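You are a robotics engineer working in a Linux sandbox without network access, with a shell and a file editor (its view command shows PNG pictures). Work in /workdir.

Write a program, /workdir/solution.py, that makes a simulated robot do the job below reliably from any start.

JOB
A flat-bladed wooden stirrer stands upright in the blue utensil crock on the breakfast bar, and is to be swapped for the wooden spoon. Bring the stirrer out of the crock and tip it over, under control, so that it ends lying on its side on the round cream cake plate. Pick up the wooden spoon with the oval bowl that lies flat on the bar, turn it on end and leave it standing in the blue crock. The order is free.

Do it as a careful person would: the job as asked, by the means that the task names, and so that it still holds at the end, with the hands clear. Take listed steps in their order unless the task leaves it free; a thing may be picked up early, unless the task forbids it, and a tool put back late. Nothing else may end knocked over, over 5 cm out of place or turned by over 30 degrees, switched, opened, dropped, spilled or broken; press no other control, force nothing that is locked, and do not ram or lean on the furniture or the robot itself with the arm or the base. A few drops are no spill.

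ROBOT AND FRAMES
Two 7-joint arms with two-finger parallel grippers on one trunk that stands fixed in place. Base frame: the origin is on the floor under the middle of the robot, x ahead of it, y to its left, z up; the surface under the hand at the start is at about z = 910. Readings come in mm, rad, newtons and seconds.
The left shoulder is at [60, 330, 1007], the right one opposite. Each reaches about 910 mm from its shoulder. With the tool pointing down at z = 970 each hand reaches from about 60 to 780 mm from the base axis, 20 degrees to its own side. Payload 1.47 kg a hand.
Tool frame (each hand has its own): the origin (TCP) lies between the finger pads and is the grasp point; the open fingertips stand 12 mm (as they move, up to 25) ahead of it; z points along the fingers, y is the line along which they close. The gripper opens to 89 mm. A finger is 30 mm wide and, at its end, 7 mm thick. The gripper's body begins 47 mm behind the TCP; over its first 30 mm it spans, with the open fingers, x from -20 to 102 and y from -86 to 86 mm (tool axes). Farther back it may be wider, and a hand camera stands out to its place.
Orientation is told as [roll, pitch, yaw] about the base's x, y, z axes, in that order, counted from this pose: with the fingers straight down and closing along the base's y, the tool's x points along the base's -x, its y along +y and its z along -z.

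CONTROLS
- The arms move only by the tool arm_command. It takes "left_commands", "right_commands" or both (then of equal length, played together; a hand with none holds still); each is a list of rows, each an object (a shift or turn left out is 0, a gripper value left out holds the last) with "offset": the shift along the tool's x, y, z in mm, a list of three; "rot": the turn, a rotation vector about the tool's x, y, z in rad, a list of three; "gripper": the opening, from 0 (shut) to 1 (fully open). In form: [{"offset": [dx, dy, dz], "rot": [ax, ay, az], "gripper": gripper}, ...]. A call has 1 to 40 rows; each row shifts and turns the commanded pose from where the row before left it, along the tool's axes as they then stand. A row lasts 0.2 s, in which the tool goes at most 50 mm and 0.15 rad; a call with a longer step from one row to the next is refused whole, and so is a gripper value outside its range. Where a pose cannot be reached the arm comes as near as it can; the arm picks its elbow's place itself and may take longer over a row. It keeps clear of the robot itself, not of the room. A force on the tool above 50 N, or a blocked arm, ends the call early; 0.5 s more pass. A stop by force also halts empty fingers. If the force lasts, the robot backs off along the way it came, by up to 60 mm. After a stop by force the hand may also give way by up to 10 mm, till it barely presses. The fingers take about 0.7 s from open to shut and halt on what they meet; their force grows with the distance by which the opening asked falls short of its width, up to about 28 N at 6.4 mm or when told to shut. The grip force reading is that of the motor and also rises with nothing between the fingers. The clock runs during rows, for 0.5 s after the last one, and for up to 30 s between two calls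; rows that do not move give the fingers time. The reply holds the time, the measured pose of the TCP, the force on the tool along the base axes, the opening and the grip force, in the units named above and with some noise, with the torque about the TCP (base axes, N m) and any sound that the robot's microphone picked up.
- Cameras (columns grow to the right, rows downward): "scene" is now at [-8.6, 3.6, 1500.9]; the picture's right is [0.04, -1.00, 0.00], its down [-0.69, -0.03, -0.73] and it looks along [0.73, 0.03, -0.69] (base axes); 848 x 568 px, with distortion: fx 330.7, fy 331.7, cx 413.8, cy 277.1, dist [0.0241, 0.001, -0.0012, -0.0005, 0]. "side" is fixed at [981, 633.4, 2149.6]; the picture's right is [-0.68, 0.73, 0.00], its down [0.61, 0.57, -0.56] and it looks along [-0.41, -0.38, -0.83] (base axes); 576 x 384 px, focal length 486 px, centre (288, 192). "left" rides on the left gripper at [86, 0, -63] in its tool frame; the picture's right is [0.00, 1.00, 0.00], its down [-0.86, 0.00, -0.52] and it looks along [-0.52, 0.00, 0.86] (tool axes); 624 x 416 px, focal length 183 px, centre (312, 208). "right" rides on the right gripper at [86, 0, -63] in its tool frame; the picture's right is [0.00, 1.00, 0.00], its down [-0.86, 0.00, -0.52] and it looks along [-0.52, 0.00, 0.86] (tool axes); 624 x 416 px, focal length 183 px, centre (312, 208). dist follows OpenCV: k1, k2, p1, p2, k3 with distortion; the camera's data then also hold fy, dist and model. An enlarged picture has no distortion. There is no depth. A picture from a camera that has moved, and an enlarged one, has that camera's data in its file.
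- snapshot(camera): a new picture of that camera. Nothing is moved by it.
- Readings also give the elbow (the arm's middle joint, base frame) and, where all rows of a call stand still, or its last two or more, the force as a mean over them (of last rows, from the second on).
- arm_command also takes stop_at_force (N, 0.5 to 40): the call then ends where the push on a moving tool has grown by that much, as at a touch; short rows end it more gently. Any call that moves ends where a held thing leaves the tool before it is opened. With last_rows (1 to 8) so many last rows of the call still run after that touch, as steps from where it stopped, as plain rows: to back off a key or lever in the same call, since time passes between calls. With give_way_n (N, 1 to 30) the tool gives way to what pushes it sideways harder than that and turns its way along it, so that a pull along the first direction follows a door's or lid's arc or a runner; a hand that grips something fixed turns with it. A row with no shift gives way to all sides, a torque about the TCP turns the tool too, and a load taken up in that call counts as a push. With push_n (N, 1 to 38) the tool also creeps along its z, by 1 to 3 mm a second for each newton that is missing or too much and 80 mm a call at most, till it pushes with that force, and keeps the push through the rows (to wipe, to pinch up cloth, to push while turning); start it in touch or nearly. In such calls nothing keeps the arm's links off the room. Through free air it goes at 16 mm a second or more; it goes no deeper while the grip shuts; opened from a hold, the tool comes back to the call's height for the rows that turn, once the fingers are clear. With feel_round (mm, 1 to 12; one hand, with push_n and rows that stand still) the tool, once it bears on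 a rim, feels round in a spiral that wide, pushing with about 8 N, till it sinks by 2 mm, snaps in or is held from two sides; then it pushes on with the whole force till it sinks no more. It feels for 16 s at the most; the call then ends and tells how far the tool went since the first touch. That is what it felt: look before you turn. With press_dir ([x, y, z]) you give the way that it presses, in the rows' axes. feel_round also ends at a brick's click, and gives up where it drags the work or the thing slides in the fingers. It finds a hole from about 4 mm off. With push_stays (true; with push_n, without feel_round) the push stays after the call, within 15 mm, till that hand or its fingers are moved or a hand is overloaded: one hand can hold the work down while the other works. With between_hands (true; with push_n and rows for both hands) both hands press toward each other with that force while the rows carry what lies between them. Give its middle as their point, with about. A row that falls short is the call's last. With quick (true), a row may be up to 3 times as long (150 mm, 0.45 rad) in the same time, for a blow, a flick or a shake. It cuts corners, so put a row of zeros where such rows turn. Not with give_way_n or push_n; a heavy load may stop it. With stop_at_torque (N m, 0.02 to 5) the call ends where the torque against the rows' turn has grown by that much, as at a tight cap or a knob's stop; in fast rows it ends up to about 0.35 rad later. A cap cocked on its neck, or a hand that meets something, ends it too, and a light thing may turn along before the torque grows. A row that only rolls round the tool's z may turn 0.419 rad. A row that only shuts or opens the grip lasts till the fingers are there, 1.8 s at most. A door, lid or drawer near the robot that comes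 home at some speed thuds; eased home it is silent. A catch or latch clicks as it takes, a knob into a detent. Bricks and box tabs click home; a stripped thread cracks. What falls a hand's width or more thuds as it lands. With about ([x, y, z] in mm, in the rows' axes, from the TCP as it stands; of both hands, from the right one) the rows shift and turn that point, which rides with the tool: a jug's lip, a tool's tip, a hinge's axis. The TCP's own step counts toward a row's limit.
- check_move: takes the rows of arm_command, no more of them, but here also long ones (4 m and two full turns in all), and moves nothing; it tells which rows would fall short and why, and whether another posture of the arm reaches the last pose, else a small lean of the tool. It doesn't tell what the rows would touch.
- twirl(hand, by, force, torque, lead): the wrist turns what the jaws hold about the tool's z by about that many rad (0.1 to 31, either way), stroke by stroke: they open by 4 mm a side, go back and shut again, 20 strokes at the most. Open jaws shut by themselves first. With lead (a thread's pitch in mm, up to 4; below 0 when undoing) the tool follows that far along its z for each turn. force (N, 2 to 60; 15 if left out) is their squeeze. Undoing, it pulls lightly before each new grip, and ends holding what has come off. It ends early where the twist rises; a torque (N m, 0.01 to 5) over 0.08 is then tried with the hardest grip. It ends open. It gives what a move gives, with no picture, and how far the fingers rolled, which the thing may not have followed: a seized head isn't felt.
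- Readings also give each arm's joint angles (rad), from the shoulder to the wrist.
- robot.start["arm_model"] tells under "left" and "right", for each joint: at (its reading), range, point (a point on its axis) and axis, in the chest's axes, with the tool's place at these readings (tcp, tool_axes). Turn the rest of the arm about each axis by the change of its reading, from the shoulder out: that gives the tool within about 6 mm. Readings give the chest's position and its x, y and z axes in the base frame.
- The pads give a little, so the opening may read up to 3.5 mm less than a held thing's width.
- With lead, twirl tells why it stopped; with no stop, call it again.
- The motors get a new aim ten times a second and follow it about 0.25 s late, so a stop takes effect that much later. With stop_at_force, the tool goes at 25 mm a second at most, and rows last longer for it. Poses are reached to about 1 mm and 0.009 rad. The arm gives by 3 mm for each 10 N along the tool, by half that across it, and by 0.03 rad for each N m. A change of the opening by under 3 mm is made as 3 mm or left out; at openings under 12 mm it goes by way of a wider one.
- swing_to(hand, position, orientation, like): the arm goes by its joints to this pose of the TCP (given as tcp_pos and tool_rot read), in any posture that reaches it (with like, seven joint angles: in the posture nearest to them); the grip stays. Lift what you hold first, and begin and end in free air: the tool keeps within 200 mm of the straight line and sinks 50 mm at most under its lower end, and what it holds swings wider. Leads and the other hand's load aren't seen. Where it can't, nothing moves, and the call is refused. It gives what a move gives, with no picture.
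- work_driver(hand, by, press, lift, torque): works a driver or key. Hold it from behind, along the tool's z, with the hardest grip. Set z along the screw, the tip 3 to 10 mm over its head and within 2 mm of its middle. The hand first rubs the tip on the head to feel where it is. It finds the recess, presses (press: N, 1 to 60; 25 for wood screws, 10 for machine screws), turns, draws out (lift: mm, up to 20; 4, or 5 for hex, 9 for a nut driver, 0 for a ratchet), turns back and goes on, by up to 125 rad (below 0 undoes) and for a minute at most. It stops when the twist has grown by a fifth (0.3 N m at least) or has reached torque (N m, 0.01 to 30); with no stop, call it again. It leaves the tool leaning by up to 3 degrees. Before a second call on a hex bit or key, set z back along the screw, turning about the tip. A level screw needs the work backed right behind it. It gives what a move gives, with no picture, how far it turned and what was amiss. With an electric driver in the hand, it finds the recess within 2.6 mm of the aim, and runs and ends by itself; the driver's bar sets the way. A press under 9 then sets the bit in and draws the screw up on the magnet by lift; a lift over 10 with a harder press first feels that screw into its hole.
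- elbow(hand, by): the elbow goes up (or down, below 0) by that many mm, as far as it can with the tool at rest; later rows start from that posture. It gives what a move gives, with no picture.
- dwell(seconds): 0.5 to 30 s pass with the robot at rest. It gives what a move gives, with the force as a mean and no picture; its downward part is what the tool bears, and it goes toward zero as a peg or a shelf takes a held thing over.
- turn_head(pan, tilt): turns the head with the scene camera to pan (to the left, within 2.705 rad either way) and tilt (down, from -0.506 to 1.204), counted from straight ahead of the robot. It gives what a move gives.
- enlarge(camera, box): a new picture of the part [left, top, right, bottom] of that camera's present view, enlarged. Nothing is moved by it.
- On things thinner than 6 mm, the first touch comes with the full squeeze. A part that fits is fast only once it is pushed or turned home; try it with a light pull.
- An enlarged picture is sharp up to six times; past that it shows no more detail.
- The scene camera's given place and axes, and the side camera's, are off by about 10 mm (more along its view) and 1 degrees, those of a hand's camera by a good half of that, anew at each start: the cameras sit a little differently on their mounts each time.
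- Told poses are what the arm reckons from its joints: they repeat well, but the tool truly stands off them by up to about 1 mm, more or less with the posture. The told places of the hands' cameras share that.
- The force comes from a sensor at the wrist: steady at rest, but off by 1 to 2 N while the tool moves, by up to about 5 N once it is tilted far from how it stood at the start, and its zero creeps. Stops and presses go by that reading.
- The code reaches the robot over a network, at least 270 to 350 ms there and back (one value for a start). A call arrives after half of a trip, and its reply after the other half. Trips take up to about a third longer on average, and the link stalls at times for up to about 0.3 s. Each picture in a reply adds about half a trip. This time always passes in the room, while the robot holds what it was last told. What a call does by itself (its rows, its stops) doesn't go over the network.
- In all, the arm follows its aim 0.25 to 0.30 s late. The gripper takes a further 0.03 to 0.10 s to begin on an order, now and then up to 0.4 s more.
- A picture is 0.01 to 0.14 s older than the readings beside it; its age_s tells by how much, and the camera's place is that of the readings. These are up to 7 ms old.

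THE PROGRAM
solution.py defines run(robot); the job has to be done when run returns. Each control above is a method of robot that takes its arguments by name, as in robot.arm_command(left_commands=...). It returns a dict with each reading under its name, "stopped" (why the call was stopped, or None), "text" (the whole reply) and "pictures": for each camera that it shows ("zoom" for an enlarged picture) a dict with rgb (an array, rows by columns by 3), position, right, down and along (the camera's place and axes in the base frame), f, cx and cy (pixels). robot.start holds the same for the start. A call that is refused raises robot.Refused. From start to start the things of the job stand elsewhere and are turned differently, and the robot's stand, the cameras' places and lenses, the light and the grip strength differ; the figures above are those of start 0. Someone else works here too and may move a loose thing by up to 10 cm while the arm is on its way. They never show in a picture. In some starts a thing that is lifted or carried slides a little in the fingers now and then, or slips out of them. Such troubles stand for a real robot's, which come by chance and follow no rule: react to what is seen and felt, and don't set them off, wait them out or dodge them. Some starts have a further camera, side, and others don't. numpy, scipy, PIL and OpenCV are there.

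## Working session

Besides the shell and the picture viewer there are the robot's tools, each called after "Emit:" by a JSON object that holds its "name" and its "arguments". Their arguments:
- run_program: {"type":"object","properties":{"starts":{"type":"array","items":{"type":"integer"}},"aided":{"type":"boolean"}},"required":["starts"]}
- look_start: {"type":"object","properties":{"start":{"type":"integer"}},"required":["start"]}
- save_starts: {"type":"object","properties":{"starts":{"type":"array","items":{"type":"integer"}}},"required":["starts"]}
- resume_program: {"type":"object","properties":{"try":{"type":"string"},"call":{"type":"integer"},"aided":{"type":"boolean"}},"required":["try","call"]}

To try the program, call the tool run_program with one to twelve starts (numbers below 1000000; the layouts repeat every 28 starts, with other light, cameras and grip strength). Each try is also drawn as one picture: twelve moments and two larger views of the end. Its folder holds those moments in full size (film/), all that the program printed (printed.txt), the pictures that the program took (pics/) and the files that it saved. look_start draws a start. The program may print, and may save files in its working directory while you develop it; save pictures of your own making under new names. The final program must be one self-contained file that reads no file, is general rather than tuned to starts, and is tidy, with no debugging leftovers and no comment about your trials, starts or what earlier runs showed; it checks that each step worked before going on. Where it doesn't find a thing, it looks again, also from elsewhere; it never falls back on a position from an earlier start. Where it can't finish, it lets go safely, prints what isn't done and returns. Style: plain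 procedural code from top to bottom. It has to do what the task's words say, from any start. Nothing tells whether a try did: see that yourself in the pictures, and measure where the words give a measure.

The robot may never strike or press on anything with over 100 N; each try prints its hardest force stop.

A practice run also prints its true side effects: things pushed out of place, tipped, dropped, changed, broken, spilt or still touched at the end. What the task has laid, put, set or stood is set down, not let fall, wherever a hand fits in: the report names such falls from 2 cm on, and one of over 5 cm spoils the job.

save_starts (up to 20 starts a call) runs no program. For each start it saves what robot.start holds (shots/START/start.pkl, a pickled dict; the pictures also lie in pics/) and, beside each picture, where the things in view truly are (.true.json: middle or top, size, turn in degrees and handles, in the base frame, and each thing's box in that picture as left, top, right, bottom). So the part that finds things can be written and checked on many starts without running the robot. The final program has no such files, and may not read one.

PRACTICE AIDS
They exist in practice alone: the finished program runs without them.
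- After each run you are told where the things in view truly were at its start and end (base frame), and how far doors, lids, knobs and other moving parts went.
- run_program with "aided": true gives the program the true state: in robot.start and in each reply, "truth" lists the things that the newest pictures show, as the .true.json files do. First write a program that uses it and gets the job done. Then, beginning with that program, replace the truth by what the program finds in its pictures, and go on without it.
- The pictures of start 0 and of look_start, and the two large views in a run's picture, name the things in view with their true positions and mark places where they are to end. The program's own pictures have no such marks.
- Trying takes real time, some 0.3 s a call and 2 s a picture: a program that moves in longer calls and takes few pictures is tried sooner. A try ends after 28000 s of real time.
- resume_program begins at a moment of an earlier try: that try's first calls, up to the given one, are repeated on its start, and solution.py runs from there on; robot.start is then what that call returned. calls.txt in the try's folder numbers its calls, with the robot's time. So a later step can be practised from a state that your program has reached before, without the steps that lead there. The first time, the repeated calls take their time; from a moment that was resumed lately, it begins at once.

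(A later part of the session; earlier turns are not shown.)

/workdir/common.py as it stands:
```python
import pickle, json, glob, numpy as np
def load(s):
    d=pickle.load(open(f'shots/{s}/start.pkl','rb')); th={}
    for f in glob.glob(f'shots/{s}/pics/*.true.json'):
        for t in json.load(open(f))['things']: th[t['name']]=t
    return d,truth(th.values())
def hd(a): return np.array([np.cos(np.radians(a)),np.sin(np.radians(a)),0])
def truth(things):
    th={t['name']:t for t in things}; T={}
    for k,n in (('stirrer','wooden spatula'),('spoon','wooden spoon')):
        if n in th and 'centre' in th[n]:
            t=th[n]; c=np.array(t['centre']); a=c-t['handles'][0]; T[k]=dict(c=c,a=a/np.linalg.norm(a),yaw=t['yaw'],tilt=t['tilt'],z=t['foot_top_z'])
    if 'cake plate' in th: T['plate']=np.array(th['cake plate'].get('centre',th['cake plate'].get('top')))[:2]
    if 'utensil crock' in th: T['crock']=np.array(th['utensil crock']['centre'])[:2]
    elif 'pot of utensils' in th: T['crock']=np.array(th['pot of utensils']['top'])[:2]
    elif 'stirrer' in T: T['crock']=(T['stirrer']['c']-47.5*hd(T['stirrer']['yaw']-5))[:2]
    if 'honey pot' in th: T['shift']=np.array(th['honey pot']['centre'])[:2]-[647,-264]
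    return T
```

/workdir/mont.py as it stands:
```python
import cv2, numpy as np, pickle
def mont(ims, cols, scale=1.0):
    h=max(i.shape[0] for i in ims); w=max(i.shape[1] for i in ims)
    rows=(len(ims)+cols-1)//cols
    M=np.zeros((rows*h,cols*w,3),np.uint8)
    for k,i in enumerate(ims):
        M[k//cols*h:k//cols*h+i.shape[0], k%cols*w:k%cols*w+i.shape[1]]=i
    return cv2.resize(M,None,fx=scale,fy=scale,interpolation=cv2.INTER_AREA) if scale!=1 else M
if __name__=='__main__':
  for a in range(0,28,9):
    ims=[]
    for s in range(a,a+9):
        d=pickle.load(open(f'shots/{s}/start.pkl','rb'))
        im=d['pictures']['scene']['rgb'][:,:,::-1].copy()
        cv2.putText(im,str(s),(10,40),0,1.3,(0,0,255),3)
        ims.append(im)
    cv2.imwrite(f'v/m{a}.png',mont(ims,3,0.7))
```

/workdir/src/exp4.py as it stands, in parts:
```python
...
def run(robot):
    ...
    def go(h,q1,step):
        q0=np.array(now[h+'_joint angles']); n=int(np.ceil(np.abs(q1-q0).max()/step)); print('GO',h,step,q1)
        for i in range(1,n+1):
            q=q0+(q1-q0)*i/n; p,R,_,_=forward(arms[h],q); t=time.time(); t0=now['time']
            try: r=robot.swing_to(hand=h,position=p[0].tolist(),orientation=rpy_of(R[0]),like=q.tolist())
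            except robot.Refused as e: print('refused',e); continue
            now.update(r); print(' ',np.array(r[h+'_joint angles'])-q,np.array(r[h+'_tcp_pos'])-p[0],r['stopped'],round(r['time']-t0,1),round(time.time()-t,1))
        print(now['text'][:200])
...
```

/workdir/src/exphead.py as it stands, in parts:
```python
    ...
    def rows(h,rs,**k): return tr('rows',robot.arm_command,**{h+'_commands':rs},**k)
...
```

View /workdir/runs/008_start0/film.png

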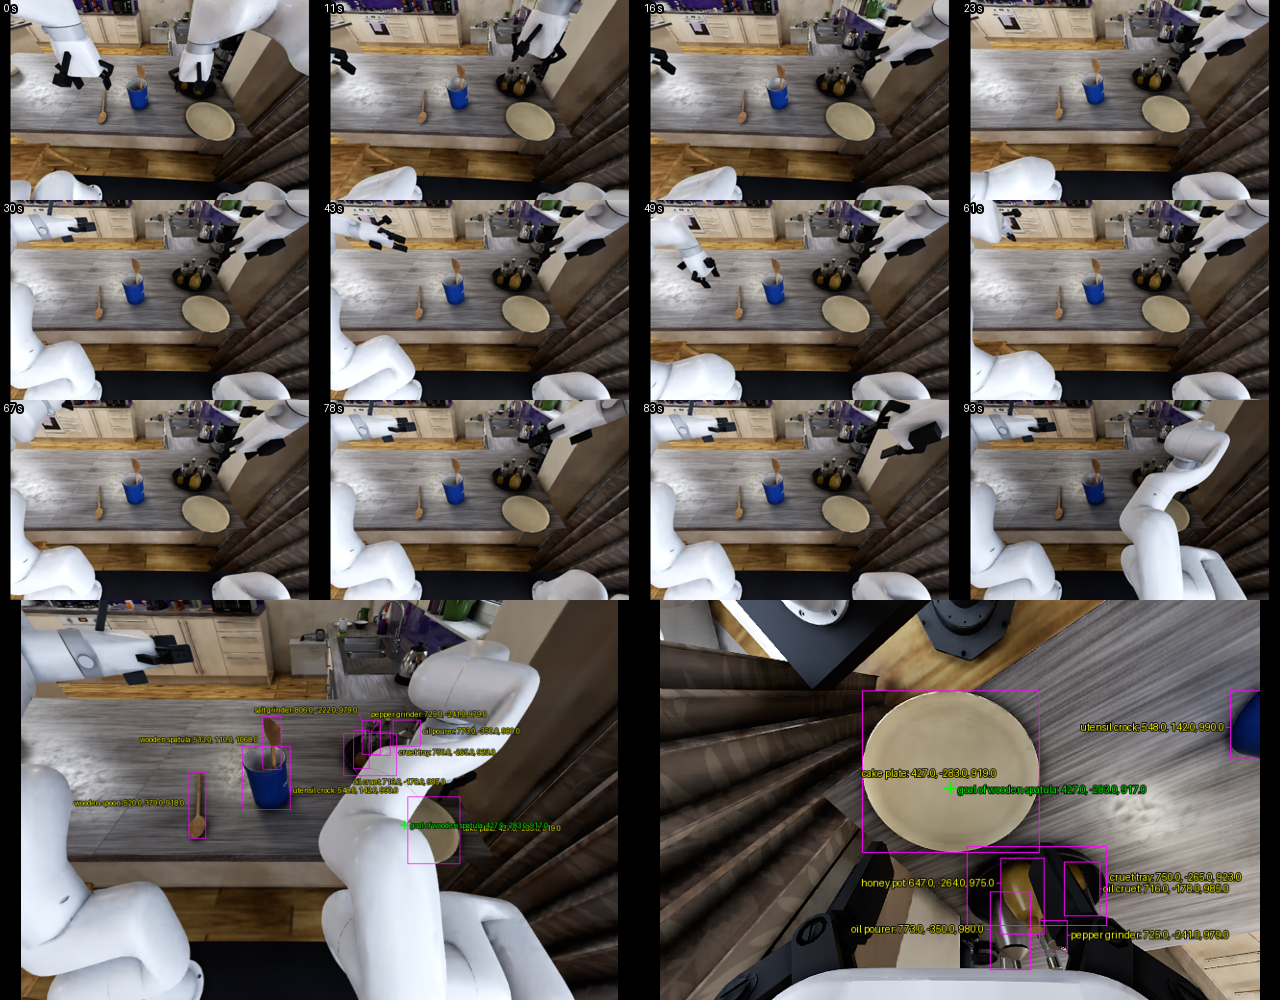

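```bash
cd /workdir; cat > src/a_head.py <<'EOF'
"""Swap the wooden stirrer in the blue crock for the wooden spoon, and lay the stirrer on the cake plate.

Lengths are in mm. A pose is a 4 x 4 matrix. A utensil's own frame has its origin at the end of the
handle, x along the handle towards the head, y across the head and z through the head's face.
"""
import warnings

import cv2
import numpy as np
from scipy.spatial.transform import Rotation

BAR_Z = 910.0
CROCK_FLOOR, CROCK_TOP, CROCK_RADIUS, CROCK_INSIDE = 918.0, 1070.0, 62.0, 55.0
PLATE_TOP, PLATE_RADIUS = 929.0, 129.0
TRAY_RIM, TRAY_TOP, TRAY_RADIUS = 937.0, 1060.0, 150.0
LENGTH, HANDLE_RADIUS, FULL_OPENING = 298.0, 5.5, 88.8

# Half width and half thickness at each distance from the end of the handle.
SHAPE = {
    'stirrer': np.array([[0, 5.5, 5.5], [222, 5.5, 5.5], [232, 12.5, 4], [240, 20, 3], [248, 26.5, 2.5],
                         [256, 28.8, 2], [290, 28.8, 2], [297, 26, 2]]),
    'spoon': np.array([[0, 5.5, 5.5], [213, 5.5, 5.5], [220, 12.5, 4], [228, 18.5, 4], [236, 22, 4], [244, 23.7, 4],
                       [256, 24.5, 4], [268, 24, 4], [276, 22.5, 4], [284, 20.5, 4], [292, 16, 3], [299, 8, 2]]),
}

EX, EY, UP = np.eye(3)
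TOOL_DOWN = np.diag([-1.0, 1.0, -1.0])
RANDOM = np.random.default_rng(1)


class Setback(Exception):
    """A step did not work out, and the scene has to be looked at afresh."""


# ---------------------------------------------------------------- geometry

def norm(v):
    return np.linalg.norm(v, axis=-1)


def unit(v):
    return v / (norm(v)[..., None] + 1e-9)


def xyz(x, y, z):
    return np.stack(np.broadcast_arrays(x, y, z), -1).astype(float)


def heading(azimuth, rise=0.0):
    """Unit vectors for directions in degrees."""
    a, r = np.radians(azimuth), np.radians(rise)
    return xyz(np.cos(a) * np.cos(r), np.sin(a) * np.cos(r), np.sin(r))


def azimuth_of(v):
    return np.degrees(np.arctan2(v[..., 1], v[..., 0]))


def pose(place, x=EX, z=UP):
    """Poses at a place, with the given x axis and a z axis as near as may be to the given one."""
    place, x, z = np.broadcast_arrays(place, unit(x), z)
    y = unit(np.cross(z, x))
    m = np.zeros(place.shape[:-1] + (4, 4))
    m[..., :3, :] = np.stack([x, y, np.cross(x, y), place], -1)
    m[..., 3, 3] = 1
    return m


def shift(x=0.0, y=0.0, z=0.0):
    return pose(xyz(x, y, z))


def roll(degrees):
    a = np.radians(degrees)
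    return pose(np.zeros(3), EX, xyz(0, -np.sin(a), np.cos(a)))


def pitch(degrees):
    return pose(np.zeros(3), heading(0, -degrees), heading(0, 90 - degrees))


def apply(poses, points):
    return points @ np.swapaxes(poses[..., :3, :3], -1, -2) + poses[..., None, :3, 3]


def between(a, b, share):
    """The poses that lie this share of the way from a to b."""
    turn = Rotation.from_matrix(np.swapaxes(a[..., :3, :3], -1, -2) @ b[..., :3, :3]).as_rotvec()
    m = a + (b - a) * share
    m[..., :3, :3] = a[..., :3, :3] @ Rotation.from_rotvec(turn * share).as_matrix()
    return m


def grid(*values):
    return [g.ravel().astype(float) for g in np.meshgrid(*values, indexing='ij')]


def evolve(score, crowd, rounds, size=100):
    """Differential evolution. Returns the fittest rows, best first, and the best score."""
    value = score(crowd)
    for _ in range(rounds):
        order = np.argsort(-value)[:size]
        crowd, value = crowd[order], value[order]
        lead, a, b = RANDOM.integers(0, size // 5, size), RANDOM.permutation(size), RANDOM.permutation(size)
        trial = crowd + RANDOM.uniform(0.3, 0.9, (size, 1)) * (crowd[lead] - crowd + crowd[a] - crowd[b])
        tried = score(trial)
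        better = tried > value
        crowd[better], value[better] = trial[better], tried[better]
    return crowd[np.argsort(-value)], value.max()


def scatter(middle, spread, count):
    return np.asarray(middle, float) + RANDOM.uniform(-1, 1, (count, len(spread))) * spread

EOF
cat > src/b_vision.py <<'EOF'

# ---------------------------------------------------------------- seeing

def project(picture, points):
    d = (points - picture['position']) @ np.array([picture['right'], picture['down'], picture['along']]).T
    x, y = d[..., 0] / np.maximum(d[..., 2], 1), d[..., 1] / np.maximum(d[..., 2], 1)
    if 'dist' in picture:
        k1, k2, p1, p2, k3 = picture['dist']
        r = np.minimum(x * x + y * y, 4)
        g = 1 + r * (k1 + r * (k2 + r * k3))
        x, y = x * g + 2 * p1 * x * y + p2 * (r + 2 * x * x), y * g + p1 * (r + 2 * y * y) + 2 * p2 * x * y
    return np.stack([picture['cx'] + picture['f'] * x, picture['cy'] + picture.get('fy', picture['f']) * y], -1)


def sample(field, pixels):
    """Values of an image at rows of pixel places; nan outside it."""
    return cv2.remap(field, np.clip(pixels, -9, 9999).astype(np.float32), None, cv2.INTER_LINEAR,
                     borderMode=cv2.BORDER_CONSTANT, borderValue=(np.nan,) * 4)


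def add_colours(picture):
    """Add maps of how wooden, blue, cream and dark each pixel is, judged against the grey of the bar."""
    rgb = picture['rgb'].astype(np.float32)
    x, y = np.meshgrid(np.arange(380, 950, 12), np.arange(-150, 650, 12))
    bar = sample(rgb, project(picture, xyz(x, y, BAR_Z))).reshape(-1, 3)
    bar = bar[np.isfinite(bar[:, 0])]
    bar = (bar if len(bar) > 100 else rgb.reshape(-1, 3)) + 1
    bar = bar[bar.mean(1) >= np.percentile(bar.mean(1), 30)]
    rgb /= np.median(bar / bar.mean(1, keepdims=True), 0) * np.median(bar.mean(1))
    red, green, blue = np.moveaxis(np.log(rgb + 0.3), -1, 0)
    warmth, light = red - blue, np.log(rgb.mean(-1) + 0.1)
    picture['wood'] = np.clip(warmth / 0.45, 0, 1)
    picture['blue'] = np.clip(-warmth / 0.8, 0, 1)
    picture['cream'] = np.clip(warmth / 0.2, -0.5, 1) * 0.5 + np.clip(light, -0.5, 0.5)
    picture['dark'] = np.clip(-light / 1.6, 0, 1)
    return picture


def contrast(picture, field, edge, core, reach):
    """Mean step of a map across an outline. Each edge point comes with a core point inside the shape."""
    at = project(picture, edge)
    inward = project(picture, core) - at
    share = reach / (norm(inward)[..., None] + 1e-6)
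    step = sample(field, at + inward * np.minimum(share, 1)) - sample(field, at - inward * share)
    return np.nan_to_num(step).mean(-1)


def fit(pictures, colour, outline, guesses, blurs=(3.0, 1.5, 0.7), rounds=18):
    """The parameters, within the span of the guesses, whose outline stands out best, and how well it does."""
    low, high = guesses.min(0), guesses.max(0)
    for blur in blurs:
        fields = [cv2.GaussianBlur(p[colour], (0, 0), blur) for p in pictures]

        def score(rows):
            steps = [contrast(p, f, *outline(rows, p['position']), 1 + 1.3 * blur) for p, f in zip(pictures, fields)]
            return np.mean(steps, 0) - ((rows < low) | (rows > high)).any(1)

        guesses, quality = evolve(score, guesses, rounds)
        best = guesses[0]
        guesses = np.r_[guesses, scatter(best, (high - low) / 60, 60)]
    return best, quality


def finger_outline(errors, eye):
    """Edges of the open fingers in the tool frame, as they look from a camera that is off by these errors."""
    edge = np.r_[np.linspace([-14, 45.3, -22], [-14, 45.3, 9], 8), np.linspace([-11, 45.3, 11.5], [11, 45.3, 11.5], 8),
                 np.linspace([15.5, 47, 11], [15.5, 51, 11], 4), np.linspace([15.5, 52, 9], [15.5, 53, -20], 10)]
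    inward = np.repeat([[5, 0, 0], [0, 0, -5], [0, 0, -5], [0, -5, 0]], [8, 8, 4, 10], 0)
    return [np.r_[p, p * [1, -1, 1]] - errors[:, None] for p in (edge, edge + inward)]


def crock_outline(places, eye):
    """The border of the crock's blue outer wall."""
    facing = azimuth_of(eye[:2] - places)[:, None]
    flank = np.degrees(np.arccos(np.minimum(59 / norm(eye[:2] - places), 1)))[:, None]
    arc, height = np.linspace(-0.8, 0.8, 9), np.linspace(925, 1055, 8)
    around = np.r_[arc, arc, np.ones(8), -np.ones(8)]
    z = np.r_[np.full(9, 1066), np.full(9, 912), height, height]
    middle = xyz(places[:, :1], places[:, 1:], 0)
    radius = np.interp(z, [912, 1066], [55, 61.5])[:, None]
    edge = middle + radius * heading(facing + flank * around) + z[:, None] * UP
    core = middle + radius * heading(facing + flank * around * (abs(around) < 1))
    return edge, core + np.where(abs(around) < 1, 990, z)[:, None] * UP


def disc_outline(radius, z):
    def outline(places, eye):
        middle = xyz(places[:, :1], places[:, 1:], z)
        return middle + radius * heading(np.arange(0, 360, 7.5)), middle
    return outline


def utensil_outline(kind, place, start=5.0):
    """Outline of a utensil from this distance along its handle on; place turns parameters into its poses."""
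    shape = SHAPE[kind]
    along = np.r_[np.arange(start, 215, 12), np.arange(217, 294, 5.5)]
    size = xyz(0, np.interp(along, shape[:, 0], shape[:, 1]), np.interp(along, shape[:, 0], shape[:, 2]))
    spine = along[:, None] * EX
    tip = xyz(shape[-1, 0], np.linspace(-0.7, 0.7, 5) * shape[-1, 1], 0)
    ends, inner = (tip, tip - 10 * EX) if start > 10 else (np.r_[tip, [[0, 0, 0]] * 2], np.r_[tip - 10 * EX, [10 * EX] * 2])

    def outline(rows, eye):
        poses = place(rows)
        sight = np.einsum('nji,nj->ni', poses[:, :3, :3], eye - poses[:, :3, 3])
        flank = size * unit(size * np.cross(EX, sight)[:, None])
        edge = np.concatenate([spine + flank, spine - flank, np.broadcast_to(ends, (len(rows),) + ends.shape)], 1)
        return apply(poses, edge), apply(poses, np.r_[spine, spine, inner])
    return outline


def lying_pose(rows):
    """Rows of: x, y and z of the middle, heading, slope."""
    return pose(rows[..., :3], heading(rows[..., 3], rows[..., 4])) @ shift(-LENGTH / 2)


def standing_pose(rows):
    """Rows of: x and y at the height of the crock's rim, x and y from the foot to there, heading of the face."""
    axis = xyz(rows[..., 2], rows[..., 3], CROCK_TOP - CROCK_FLOOR)
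    return pose(xyz(rows[..., 0], rows[..., 1], CROCK_TOP) - axis, axis, heading(rows[..., 4]))


def held_pose(rows):
    """Rows of: distance of the grip from the handle's end, y and z there in the tool frame, pitch, roll."""
    return shift(0, rows[..., 1], rows[..., 2]) @ pitch(rows[..., 3]) @ roll(rows[..., 4]) @ shift(-rows[..., 0])

EOF
cat > tv.py <<'EOF'
import sys,time,pickle
exec(open('src/a_head.py').read()+open('src/b_vision.py').read())
from common import load
from mont import mont
np.set_printoptions(precision=1,suppress=True,linewidth=200)
def tool_of(d,h):
    m=np.eye(4); m[:3,:3]=Rotation.from_euler('xyz',d[h+'_tool_rot']).as_matrix()@TOOL_DOWN; m[:3,3]=d[h+'_tcp_pos']; return m
def in_tool(p,T):
    R=T[:3,:3]; return dict(p,position=(p['position']-T[:3,3])@R,right=p['right']@R,down=p['down']@R,along=p['along']@R)
def draw(p,outs,sc=1,box=None,gamma=1):
    im=((p['rgb'][:,:,::-1]/255.)**gamma*255).astype(np.uint8); o=np.zeros(2)
    if box: im=im[box[1]:box[3],box[0]:box[2]]; o=np.array(box[:2])
    im=cv2.resize(im,None,fx=sc,fy=sc,interpolation=cv2.INTER_CUBIC).copy()
    for f,x in outs:
        for u in project(p,f(np.array([x]),p['position'])[0])[0]:
            if abs(u).max()<5000: cv2.circle(im,tuple(np.round((u-o+0.5)*sc-0.5).astype(int).tolist()),1,(0,0,255),-1)
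    return im
EOF
cat > t1.py <<'EOF'
exec(open('tv.py').read())
E=[];ims=[];C=[]
for s in range(40):
    d,T=load(s)
    for h in ('left','right'):
        p=add_colours(d['pictures'][h]); M=tool_of(d,h); t=time.time()
        pt=in_tool(p,M)
        e,q=fit([pt],'dark',finger_outline,scatter([0,0,0],[16,16,16],1500))
        E.append(e)
        if s<6: ims.append(draw(pt,[(finger_outline,e)],3,(170,220,450,350),0.6))
        out=[]
        for ee in (0*e,e):
            pc=dict(p,position=p['position']+M[:3,:3]@ee)
            c,qc=fit([pc],'blue',crock_outline,scatter(T['crock'],[40,40],300)); out+= [c-T['crock'],round(float(qc),2)]
        if qc>0.4: C.append(np.r_[out[0],out[2]])
        print(s,h,e,round(q,2),round(time.time()-t,2),*out)
E=np.array(E);print(E.mean(0),np.median(E,0),E.std(0)); C=np.array(C); print(len(C),C.mean(0),C.std(0))
cv2.imwrite('v/a.png',mont(ims,3,0.75))
EOF
python t1.py
```

```text
0 left [-0.8 -1.5  1.6] 0.59 0.19 [-0.3 -0. ] 0.49 [-0.7 -1. ] 0.51
0 right [ 3.9 -1.  -0.8] 0.48 0.18 [1.4 1.1] 0.43 [-1.8  0.7] 0.42
1 left [ 2.3  6.  -5.6] 0.62 0.18 [-6.5 -4.8] 0.44 [-3.9 -0.1] 0.44
1 right [-12.7  -3.2   9.7] 0.56 0.18 [-11.    3.6] 0.39 [0.4 0.4] 0.4
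2 left [ 1.4  2.4 -3.7] 0.53 0.25 [-3.6 -4.1] 0.52 [-2.3 -2.2] 0.51
2 right [ 7.9 -2.5 -3.1] 0.45 0.25 [ 2.4 -0.9] 0.46 [-3.5 -2.4] 0.45
3 left [-6.5  4.7  2.7] 0.6 0.17 [-7.2 -7.5] 0.4 [-2.5 -1.9] 0.41
3 right [ 3.4  1.9 -3.6] 0.52 0.17 [ 1.5 -4.9] 0.48 [ 1.2 -2.3] 0.47
4 left [-1.7 -3.8 -1.7] 0.59 0.17 [0.4 1.4] 0.48 [ 3.5 -2.7] 0.48
4 right [-4.  -0.7  1.1] 0.49 0.17 [-3.6  3.5] 0.39 [-0.3  2.2] 0.39
5 left [-1.   1.8 -3. ] 0.54 0.18 [-4.7 -2.5] 0.44 [-1.5 -1.5] 0.43
5 right [ 0.2 -6.2 -6. ] 0.47 0.21 [-10.    1.2] 0.53 [-7.5 -3.3] 0.51
6 left [ 3.8 -1.1  1. ] 0.61 0.2 [2.1 2.3] 0.47 [-2.4  1.6] 0.47
6 right [-0.6 -3.1 -0.7] 0.58 0.17 [-1.7  5.7] 0.39 [-0.6  2.8] 0.39
7 left [-2.7  6.   6.3] 0.6 0.23 [ -3.4 -10.8] 0.31 [-2.2 -3.8] 0.34
7 right [-3.4  2.7  1.4] 0.59 0.22 [-2.4 -2.6] 0.37 [ 0.4 -0.5] 0.38
8 left [-8.6 -5.2  9.9] 0.72 0.17 [-7.3 -2.2] 0.29 [-4.  -2.8] 0.35
8 right [-1.6  0.6 -2.1] 0.56 0.17 [-3.2 -5.3] 0.25 [-0.8 -4.1] 0.25
9 left [4.9 3.6 1.8] 0.42 0.16 [ 3.5 -6.7] 0.32 [-1.5 -2.9] 0.32
9 right [-0.9  1.9 -8.1] 0.59 0.16 [-3.4 -4.7] 0.34 [-0.7  0.1] 0.32
10 left [-0.3  0.7 -0. ] 0.56 0.16 [ 0.6 -3.4] 0.62 [ 0.7 -2.7] 0.62
10 right [ 6.7  1.  -5.3] 0.49 0.16 [-9.   3.1] 0.4 [-9.   6.5] 0.39
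11 left [1.6 5.8 1.3] 0.56 0.17 [ 0.1 -9.2] 0.47 [-2.1 -3. ] 0.48
11 right [ 7.  -1.3 -7.8] 0.52 0.17 [-3.3 -3.9] 0.47 [-4.9 -1.3] 0.45
12 left [ 0.6 -4.5  6.4] 0.65 0.17 [4.4 3.8] 0.44 [-1.   1.2] 0.46
12 right [-1.6  1.6  5.7] 0.48 0.17 [5.5 4.8] 0.33 [2.1 2.2] 0.35
13 left [-3.6 -0.3 -0.6] 0.64 0.16 [-11.2   2.9] 0.3 [-7.5  2.3] 0.3
13 right [  7.3   0.6 -13.5] 0.53 0.17 [-1.7 -7.3] 0.3 [-3.2  0.2] 0.29
14 left [ 2.7  3.5 -1.1] 0.64 0.17 [ 2.4 -7.3] 0.48 [ 1.1 -4.3] 0.47
14 right [ 3.9  1.3 -0.6] 0.72 0.17 [-0.7 -2.2] 0.47 [-3.7 -0.8] 0.47
15 left [ 9.9  3.9 -8.3] 0.31 0.17 [ 0.2 -8.3] 0.49 [-4.8 -5.7] 0.46
15 right [-5.1 -0.8  8.4] 0.47 0.17 [-7.6  4.8] 0.4 [-5.3  1.4] 0.39
16 left [3.5 0.4 8.4] 0.32 0.17 [ 6.7 -9.7] 0.56 [ 0.1 -9. ] 0.61
16 right [ 1.3  2.2 -5.3] 0.52 0.17 [-12.7  -0.3] 0.31 [-5.5  4.9] 0.3
17 left [-0.   2.2  5.2] 0.53 0.17 [ 9.2 -2.9] 0.5 [2.5 0.9] 0.51
17 right [ 9.6  0.8 -2.2] 0.56 0.16 [ 3.6 -5.3] 0.49 [-2.8 -3.6] 0.49
18 left [ 4.3  3.  -6.4] 0.63 0.17 [0.3 1.9] 0.4 [0.1 1.7] 0.4
18 right [3.7 1.6 0.5] 0.56 0.17 [ 7.8 -0.5] 0.4 [4.  1.2] 0.4
19 left [-1.6  5.1  0.2] 0.55 0.16 [-4.7 -5.7] 0.52 [-3.4 -0.5] 0.52
19 right [-6.1 -3.6  9.3] 0.37 0.16 [-4.3  5.4] 0.41 [-5.7 -3. ] 0.41
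20 left [ 1.1 -4.   5.2] 0.61 0.16 [0.6 2.8] 0.36 [-2.4  0.7] 0.39
20 right [-0.4 -3.  12.7] 0.61 0.16 [ 6.6 10. ] 0.42 [-1.4  1.4] 0.48
21 left [-2.2 -5.6  1.2] 0.59 0.17 [10.8  2.3] 0.56 [11.2 -2.8] 0.57
21 right [ 0.2  5.6 -1.2] 0.36 0.16 [-4.3 -7.2] 0.38 [-2.2 -0.8] 0.37
22 left [ 4.9  1.5 -8.1] 0.65 0.17 [-1.7 -2.4] 0.47 [ 3.8 -3.4] 0.47
22 right [ 0.  6. -0.] 0.53 0.18 [ 5.6 -9.1] 0.37 [ 5.3 -3.2] 0.37
23 left [ 0.5 -1.5 -7.2] 0.7 0.17 [-3.9  3. ] 0.39 [-1.  -1.1] 0.37
23 right [-4.3  2.2  3.9] 0.6 0.17 [-4.7 -3.9] 0.31 [-2.3 -2.5] 0.32
24 left [  8.9  -2.7 -12. ] 0.63 0.17 [-6.3  4.8] 0.59 [-1.7  0.2] 0.58
24 right [ 3.6 -4.9 -3.5] 0.56 0.17 [3. 5.] 0.47 [3.5 1.5] 0.47
25 left [ 4.2  3.5 -2.2] 0.52 0.18 [ 3.1 -5.8] 0.49 [ 0.7 -2.4] 0.49
25 right [-5.2  3.   5.6] 0.53 0.18 [-1.4  1.1] 0.31 [0.3 0.9] 0.34
26 left [ 0.8  0.7 -1.4] 0.61 0.17 [ 5.3 -1.6] 0.55 [ 6.  -1.1] 0.55
26 right [ 0.1  1.6 -0.5] 0.54 0.17 [6.2 7.8] 0.41 [ 6.7 10. ] 0.41
27 left [ 3.  -4.5 -2.2] 0.5 0.17 [-3.3  7.8] 0.58 [-3.1  2.8] 0.59
27 right [-3.9 -0.8  6.9] 0.6 0.17 [11.3  1.2] 0.58 [ 5.  -3.4] 0.57
28 left [2.1 3.4 2.2] 0.65 0.17 [ 5.3 -6.5] 0.46 [ 1.4 -2.5] 0.47
28 right [ 9.7 -7.8 -4.6] 0.34 0.16 [ 5.  10.6] 0.36 [-0.9  5.3] 0.36
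29 left [0.6 5.2 3. ] 0.5 0.19 [ 0.2 -6.9] 0.45 [-3.1 -0.5] 0.46
29 right [ 3.  -0.6  0.4] 0.41 0.16 [1.5 2.1] 0.52 [-2.1  1.4] 0.52
30 left [-1.6  3.1 -1.7] 0.69 0.19 [-4.2 -4.8] 0.46 [-0.9 -2.2] 0.45
30 right [ 1.3  0.9 -2.7] 0.45 0.18 [-3.1 -0.3] 0.33 [-2.2  2.2] 0.33
31 left [ 2.9  4.3 -4.6] 0.78 0.24 [-2.  -4.9] 0.47 [-1.5 -2.1] 0.47
31 right [-4.4  6.5  4. ] 0.6 0.17 [ -5.4 -11.9] 0.32 [-3.8 -6.7] 0.32
32 left [ 1.4  5.7 -3.6] 0.48 0.18 [-3.7 -7.5] 0.46 [-2.7 -3.1] 0.44
32 right [0.5 0.2 0.9] 0.49 0.16 [0.2 0.2] 0.46 [-1.3 -0.5] 0.46
33 left [-2.  -4.3 -1.2] 0.62 0.17 [-10.7   1.4] 0.46 [-7.9 -3.2] 0.46
33 right [-2.4  2.  -6.3] 0.38 0.16 [-11.3  -8.1] 0.38 [-4.5 -3.4] 0.39
34 left [  3.2   8.  -10. ] 0.56 0.16 [-6.3 -8.4] 0.56 [-2.7 -3.7] 0.54
34 right [ 3.9  1.3 -7.2] 0.54 0.16 [-4.9 -5.8] 0.52 [-3.1 -2.6] 0.52
35 left [  2.5  -7.2 -10.7] 0.66 0.16 [-4.6  9.7] 0.41 [-1.7  0.9] 0.39
35 right [ 2.1 -0.7 -2. ] 0.57 0.17 [-0.3 -1.9] 0.27 [-1.6 -1.3] 0.27
36 left [-1.4 -3.8  4.6] 0.64 0.16 [-2.   1.8] 0.31 [-1.9 -0.5] 0.32
36 right [-0.1 -2.   7.4] 0.47 0.17 [3.2 5.6] 0.12 [-0.3  1.1] 0.13
37 left [-4.4 -0.2 -2.8] 0.62 0.16 [-7.1 -0.8] 0.32 [-2.4 -1.4] 0.31
37 right [-10.4  -2.1   5.6] 0.67 0.18 [-11.6   5.7] 0.28 [-3.1  1.5] 0.29
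38 left [ 2.8 -0.1  4.5] 0.71 0.16 [13.1 -5.7] 0.54 [ 4.  -4.7] 0.56
38 right [ 5.6 -3.5 -7.5] 0.59 0.16 [10.1  9.7] 0.35 [14.3  9.5] 0.35
39 left [-0.8 -4.8  7.9] 0.58 0.16 [3.6 5.4] 0.47 [-0.7  2.4] 0.5
39 right [-4.2 -3.9  1.3] 0.62 0.16 [-5.4  3.6] 0.43 [-1.9 -0.8] 0.44
[ 0.6  0.3 -0.4] [ 0.5  0.7 -0.7] [4.3 3.6 5.5]
48 [ 0.2 -1.5 -0.7 -1.4] [5.6 5.  3.7 2.8]
```

View /workdir/v/a.png

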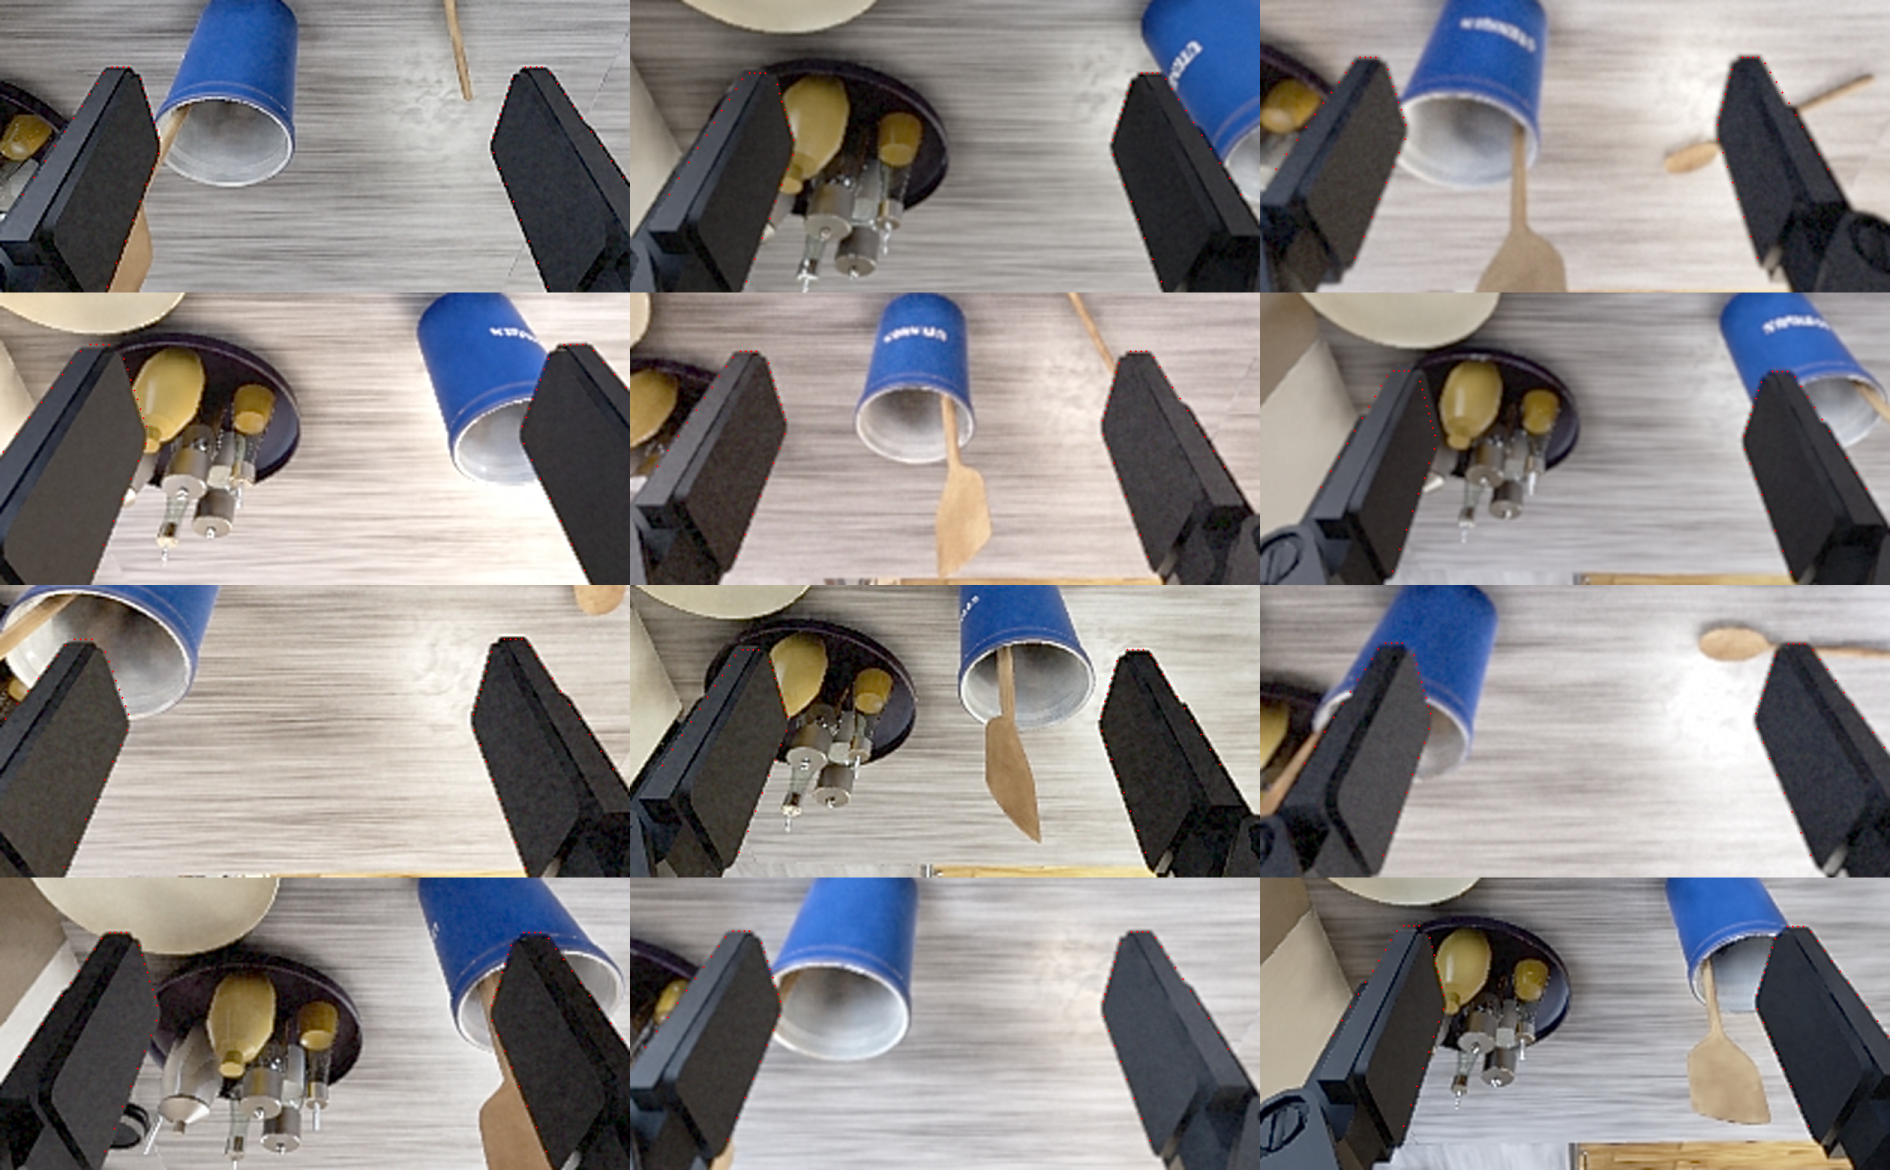

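```bash
cd /workdir; cat > t2.py <<'EOF'
exec(open('tv.py').read())
def find_lying(pictures,kind):
    heads=scatter([620,60,BAR_Z+7],[360,640,1],200000)
    wood=np.nan_to_num(sample(cv2.GaussianBlur(pictures[0]['wood'],(0,0),1.5),project(pictures[0],heads.reshape(400,-1,3)))).ravel()
    heads=heads[RANDOM.choice(len(heads),8000,p=(wood**2+1e-4)/(wood**2+1e-4).sum())]
    yaw=RANDOM.uniform(-200,200,len(heads))
    rows=np.c_[heads-110*heading(yaw),yaw,0*yaw]
    return fit(pictures,'wood',utensil_outline(kind,lying_pose),rows)
ims=[]
for s in range(40):
    d,T=load(s); t=time.time()
    p=add_colours(d['pictures']['scene'])
    c,qc=fit([p],'blue',crock_outline,scatter([620,60],[340,600],2500))
    pl,qp=fit([p],'cream',disc_outline(PLATE_RADIUS,PLATE_TOP-1),scatter([620,60],[340,600],4000))
    tr,qt=fit([p],'dark',disc_outline(TRAY_RADIUS,TRAY_RIM),scatter([750,-265],[150,150],1500))
    sp,qs=find_lying([p],'spoon')
    rim=scatter([0,0],[1,1],3000); rim=unit(rim)*49
    g=np.c_[c+rim+scatter([0,0],[10,10],3000),rim*RANDOM.uniform(0.1,1.2,(3000,1))+scatter([0,0],[20,20],3000),RANDOM.uniform(0,200,3000)]
    st,qst=fit([p],'wood',utensil_outline('stirrer',standing_pose,150),g)
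    print(s,'crock',c-T['crock'],round(qc,2),'plate',pl-T['plate'],round(qp,2),'tray',tr-[750,-265],round(qt,2),'spoon',(sp[:2]-T['spoon']['c'][:2],round((sp[3]-T['spoon']['yaw']+180)%360-180,1),round(qs,2)) if 'spoon' in T else '', 'st',round((azimuth_of(st[:2]-c)-T['stirrer']['yaw']+180)%360-180),round(qst,2),round(time.time()-t,1))
    im=draw(p,[(crock_outline,c),(disc_outline(PLATE_RADIUS,PLATE_TOP-1),pl),(disc_outline(TRAY_RADIUS,TRAY_RIM),tr),(utensil_outline('spoon',lying_pose),sp),(utensil_outline('stirrer',standing_pose,150),st)])
    if s in (0,9,12,13): ims+= [im]+[cv2.cvtColor((np.clip(p[k],0,1)*255).astype(np.uint8),cv2.COLOR_GRAY2BGR) for k in ('wood','cream')]
cv2.imwrite('v/a.png',mont(ims,3,0.75))
EOF
python t2.py
```

```text
0 crock [-2.9 -1.1] 0.49 plate [  8.  -21.8] 0.35 tray [-88.6 -81.2] 0.16 spoon (array([4.3, 6.4]), np.float64(-0.7), np.float32(0.74)) st 4 0.73 0.8
1 crock [ 21.1 -12.3] 0.49 plate [ 12.7 -14.9] 0.5 tray [-57.2 -13. ] 0.21 spoon (array([ 25.6, -13.9]), np.float64(0.6), np.float32(0.52)) st -4 0.44 0.6
2 crock [-16.   -6.1] 0.47 plate [-7.1 -7.4] 0.56 tray [-36.4   8.2] 0.2 spoon (array([232. , -89.7]), np.float64(173.4), np.float32(0.42)) st -58 0.46 0.7
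3 crock [-10.8   6.4] 0.47 plate [-18.2  15. ] 0.56 tray [-81.6 -31.7] 0.24 spoon (array([-4.2,  7.3]), np.float64(-0.4), np.float32(0.67)) st 11 0.62 0.6
4 crock [-14.2   3.3] 0.4 plate [-23.2  12.7] 0.5 tray [-11.   65.6] 0.18 spoon (array([-14. ,   0.3]), np.float64(-0.4), np.float32(0.67)) st -8 0.73 0.6
5 crock [-16.7   1.2] 0.43 plate [-21.3   3.4] 0.67 tray [-61.1  -6.5] 0.14 spoon (array([-3.2, 11.4]), np.float64(-0.8), np.float32(0.72)) st 6 0.73 0.6
6 crock [5.5 6.6] 0.44 plate [1.2 9.1] 0.37 tray [14.2  3.6] 0.21 spoon (array([ 192.4, -310.4]), np.float64(47.8), np.float32(0.49)) st -7 0.74 0.5
7 crock [14.6 -2. ] 0.35 plate [ 14.9 -11.8] 0.27 tray [-11.7 -24.3] 0.16 spoon (array([27.2, -0. ]), np.float64(3.4), np.float32(0.62)) st 2 0.77 0.6
8 crock [-8.6  1.5] 0.29 plate [-7.1 -5.4] 0.24 tray [-25.2  -1.1] 0.23 spoon (array([  27. , -480.8]), np.float64(-101.8), np.float32(0.56)) st -1 0.76 0.6
9 crock [ 3.4 -0.3] 0.38 plate [-0.8 -1.5] 0.52 tray [-76.1 -55. ] 0.2 spoon (array([49.8, 18.8]), np.float64(-1.1), np.float32(0.32)) st 130 0.41 0.8
10 crock [ 5.4 -2.3] 0.61 plate [0.1 1.5] 0.48 tray [10.9  2.7] 0.13 spoon (array([ 4.5, -7.2]), np.float64(0.2), np.float32(0.64)) st 29 0.69 0.9
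11 crock [-3.8  7.7] 0.45 plate [-2.5 13.2] 0.7 tray [ 2.6 28.6] 0.23 spoon (array([-13.7,   8.1]), np.float64(-0.5), np.float32(0.66)) st 150 0.55 0.9
12 crock [24.9 -5.2] 0.4 plate [23.1 -8.1] 0.32 tray [ -0.6 -10. ] 0.2 spoon (array([24.8,  0.5]), np.float64(-0.2), np.float32(0.68)) st -5 0.69 0.9
13 crock [-0.8 -5. ] 0.35 plate [ 1.4 -4.8] 0.53 tray [-17.5  -3.3] 0.16 spoon (array([ 3.8, -3.1]), np.float64(1.2), np.float32(0.62)) st -8 0.57 0.9
14 crock [ 14.2 -20.7] 0.41 plate [ -1.6 -20. ] 0.31 tray [ 17.6 -21. ] 0.17 spoon (array([  2.4, -16.6]), np.float64(0.4), np.float32(0.58)) st 85 0.6 1.1
15 crock [ -6.5 -14.4] 0.41 plate [ -0.9 -28. ] 0.38 tray [-74.8 -10.2] 0.15 spoon (array([ -3.4, -14.3]), np.float64(1.0), np.float32(0.6)) st -13 0.35 1.1
16 crock [-16.4  -0.2] 0.56 plate [-24.5   1.2] 0.61 tray [-52.6  -1.8] 0.19 spoon (array([-14.6,   3.8]), np.float64(-1.7), np.float32(0.72)) st -36 0.6 0.8
17 crock [ 9.8 -6.6] 0.48 plate [-1.8 -8.2] 0.42 tray [-27.3 -64.5] 0.16 spoon (array([ 8.6, -5.9]), np.float64(0.5), np.float32(0.59)) st 4 0.77 0.6
18 crock [7.7 1.7] 0.37 plate [ 5.7 -3.3] 0.28 tray [-69.4 -42.3] 0.21 spoon (array([ 369.7, -273.2]), np.float64(164.9), np.float32(0.48)) st -11 0.75 0.6
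19 crock [ 9.  -4.6] 0.5 plate [  0.4 -10.7] 0.45 tray [-87.3 -16. ] 0.21 spoon (array([14. ,  0.2]), np.float64(0.1), np.float32(0.66)) st -8 0.56 0.6
20 crock [  3.3 -10. ] 0.41 plate [-0.8 -8.3] 0.48 tray [-25.6  -3.8] 0.18 spoon (array([ 12., -13.]), np.float64(-0.7), np.float32(0.62)) st -9 0.58 0.6
21 crock [-18.4 -14.5] 0.55 plate [-31.2  -7. ] 0.59 tray [-87.4 -62.8] 0.14 spoon (array([-16.9,  -7.8]), np.float64(-1.7), np.float32(0.72)) st -9 0.55 0.6
22 crock [  7.3 -16. ] 0.46 plate [ 5.9 -8.4] 0.4 tray [-83.3 -22.2] 0.19 spoon (array([ 267.7, -508. ]), np.float64(130.4), np.float32(0.41)) st 42 0.51 0.6
23 crock [ 3.1 -8. ] 0.35 plate [-4.7  5.2] 0.44 tray [-73.1  -4.4] 0.22 spoon (array([ 11.4, -18.5]), np.float64(-2.2), np.float32(0.64)) st -5 0.59 0.6
24 crock [50.  13.7] 0.45 plate [31.1  2.2] 0.34 tray [ 70.1 -44.4] 0.19 spoon (array([35.9, 19.1]), np.float64(0.3), np.float32(0.63)) st -2 0.72 0.6
25 crock [ 14.1 -13.2] 0.46 plate [ 2.8 -7.4] 0.54 tray [22.1 51.9] 0.24 spoon (array([ 23. , -16.3]), np.float64(-0.6), np.float32(0.68)) st -9 0.66 0.6
26 crock [-13.8  13.4] 0.48 plate [-7.  22.2] 0.79 tray [-37.1  71.4] 0.28 spoon (array([-13.4,   6.9]), np.float64(0.9), np.float32(0.68)) st -17 0.67 0.6
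27 crock [42.9  8.9] 0.47 plate [19.3 -8.5] 0.3 tray [45.2 17.3] 0.23 spoon (array([40.5, 25.7]), np.float64(2.1), np.float32(0.65)) st 94 0.58 0.6
28 crock [ 3.3 -1.7] 0.37 plate [-1.2 -1.5] 0.42 tray [-40.9  -8.8] 0.23 spoon (array([ 0.8, -2.7]), np.float64(0.2), np.float32(0.53)) st -5 0.79 0.7
29 crock [36.6 -1. ] 0.45 plate [25.6 -3.6] 0.47 tray [-47.6 -14.9] 0.15 spoon (array([56.2, 21.4]), np.float64(1.0), np.float32(0.49)) st -19 0.54 0.6
30 crock [-5.6 -6.4] 0.38 plate [-10.5   6.4] 0.58 tray [-40.8   8.5] 0.25 spoon (array([-3.1, -9.1]), np.float64(-0.7), np.float32(0.69)) st -6 0.86 0.8
31 crock [-10.8  -0. ] 0.36 plate [-12.1   7.1] 0.53 tray [-84.8 -43.1] 0.19 spoon (array([ 288.5, -474.2]), np.float64(-32.1), np.float32(0.45)) st -7 0.71 0.9
32 crock [ -3.  -14.6] 0.49 plate [-4.  -8.9] 0.65 tray [18.4 37.2] 0.23 spoon (array([ -6.8, -24.5]), np.float64(1.1), np.float32(0.63)) st -14 0.65 0.8
33 crock [10.9 -9.4] 0.5 plate [ 7.8 -8.5] 0.59 tray [-32.1 -14.3] 0.18 spoon (array([ 14. , -12.9]), np.float64(-0.5), np.float32(0.63)) st -3 0.75 0.7
34 crock [22.6 14.5] 0.47 plate [14.8  9.4] 0.43 tray [39.8  6.3] 0.19 spoon (array([37.6, 24.2]), np.float64(1.6), np.float32(0.62)) st -11 0.63 0.6
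35 crock [-4.1 -1.6] 0.4 plate [-10.9   6.5] 0.56 tray [-44.3  19.4] 0.17 spoon (array([ 108.6, -242.9]), np.float64(56.3), np.float32(0.6)) st -15 0.77 0.6
36 crock [-3.1 11.9] 0.25 plate [-16.8  18.4] 0.51 tray [-48.9  20.4] 0.22 spoon (array([-2.5, 18. ]), np.float64(-2.9), np.float32(0.67)) st -32 0.52 0.7
37 crock [ 13.8 -12.2] 0.4 plate [ 13.9 -11.6] 0.48 tray [-57.8 -57.5] 0.19 spoon (array([ 17.3, -14.7]), np.float64(-1.2), np.float32(0.58)) st -6 0.5 0.6
38 crock [ 5.7 -1.7] 0.45 plate [-10.9  -5.5] 0.37 tray [ 7.8 14.2] 0.14 spoon (array([1.4, 1.4]), np.float64(0.3), np.float32(0.63)) st 28 0.7 0.6
39 crock [0.9 2.3] 0.37 plate [ 10.4 -14.5] 0.33 tray [21.1 -8.9] 0.15 spoon (array([ -24.7, -296.6]), np.float64(-120.2), np.float32(0.34)) st -3 0.46 0.6
```

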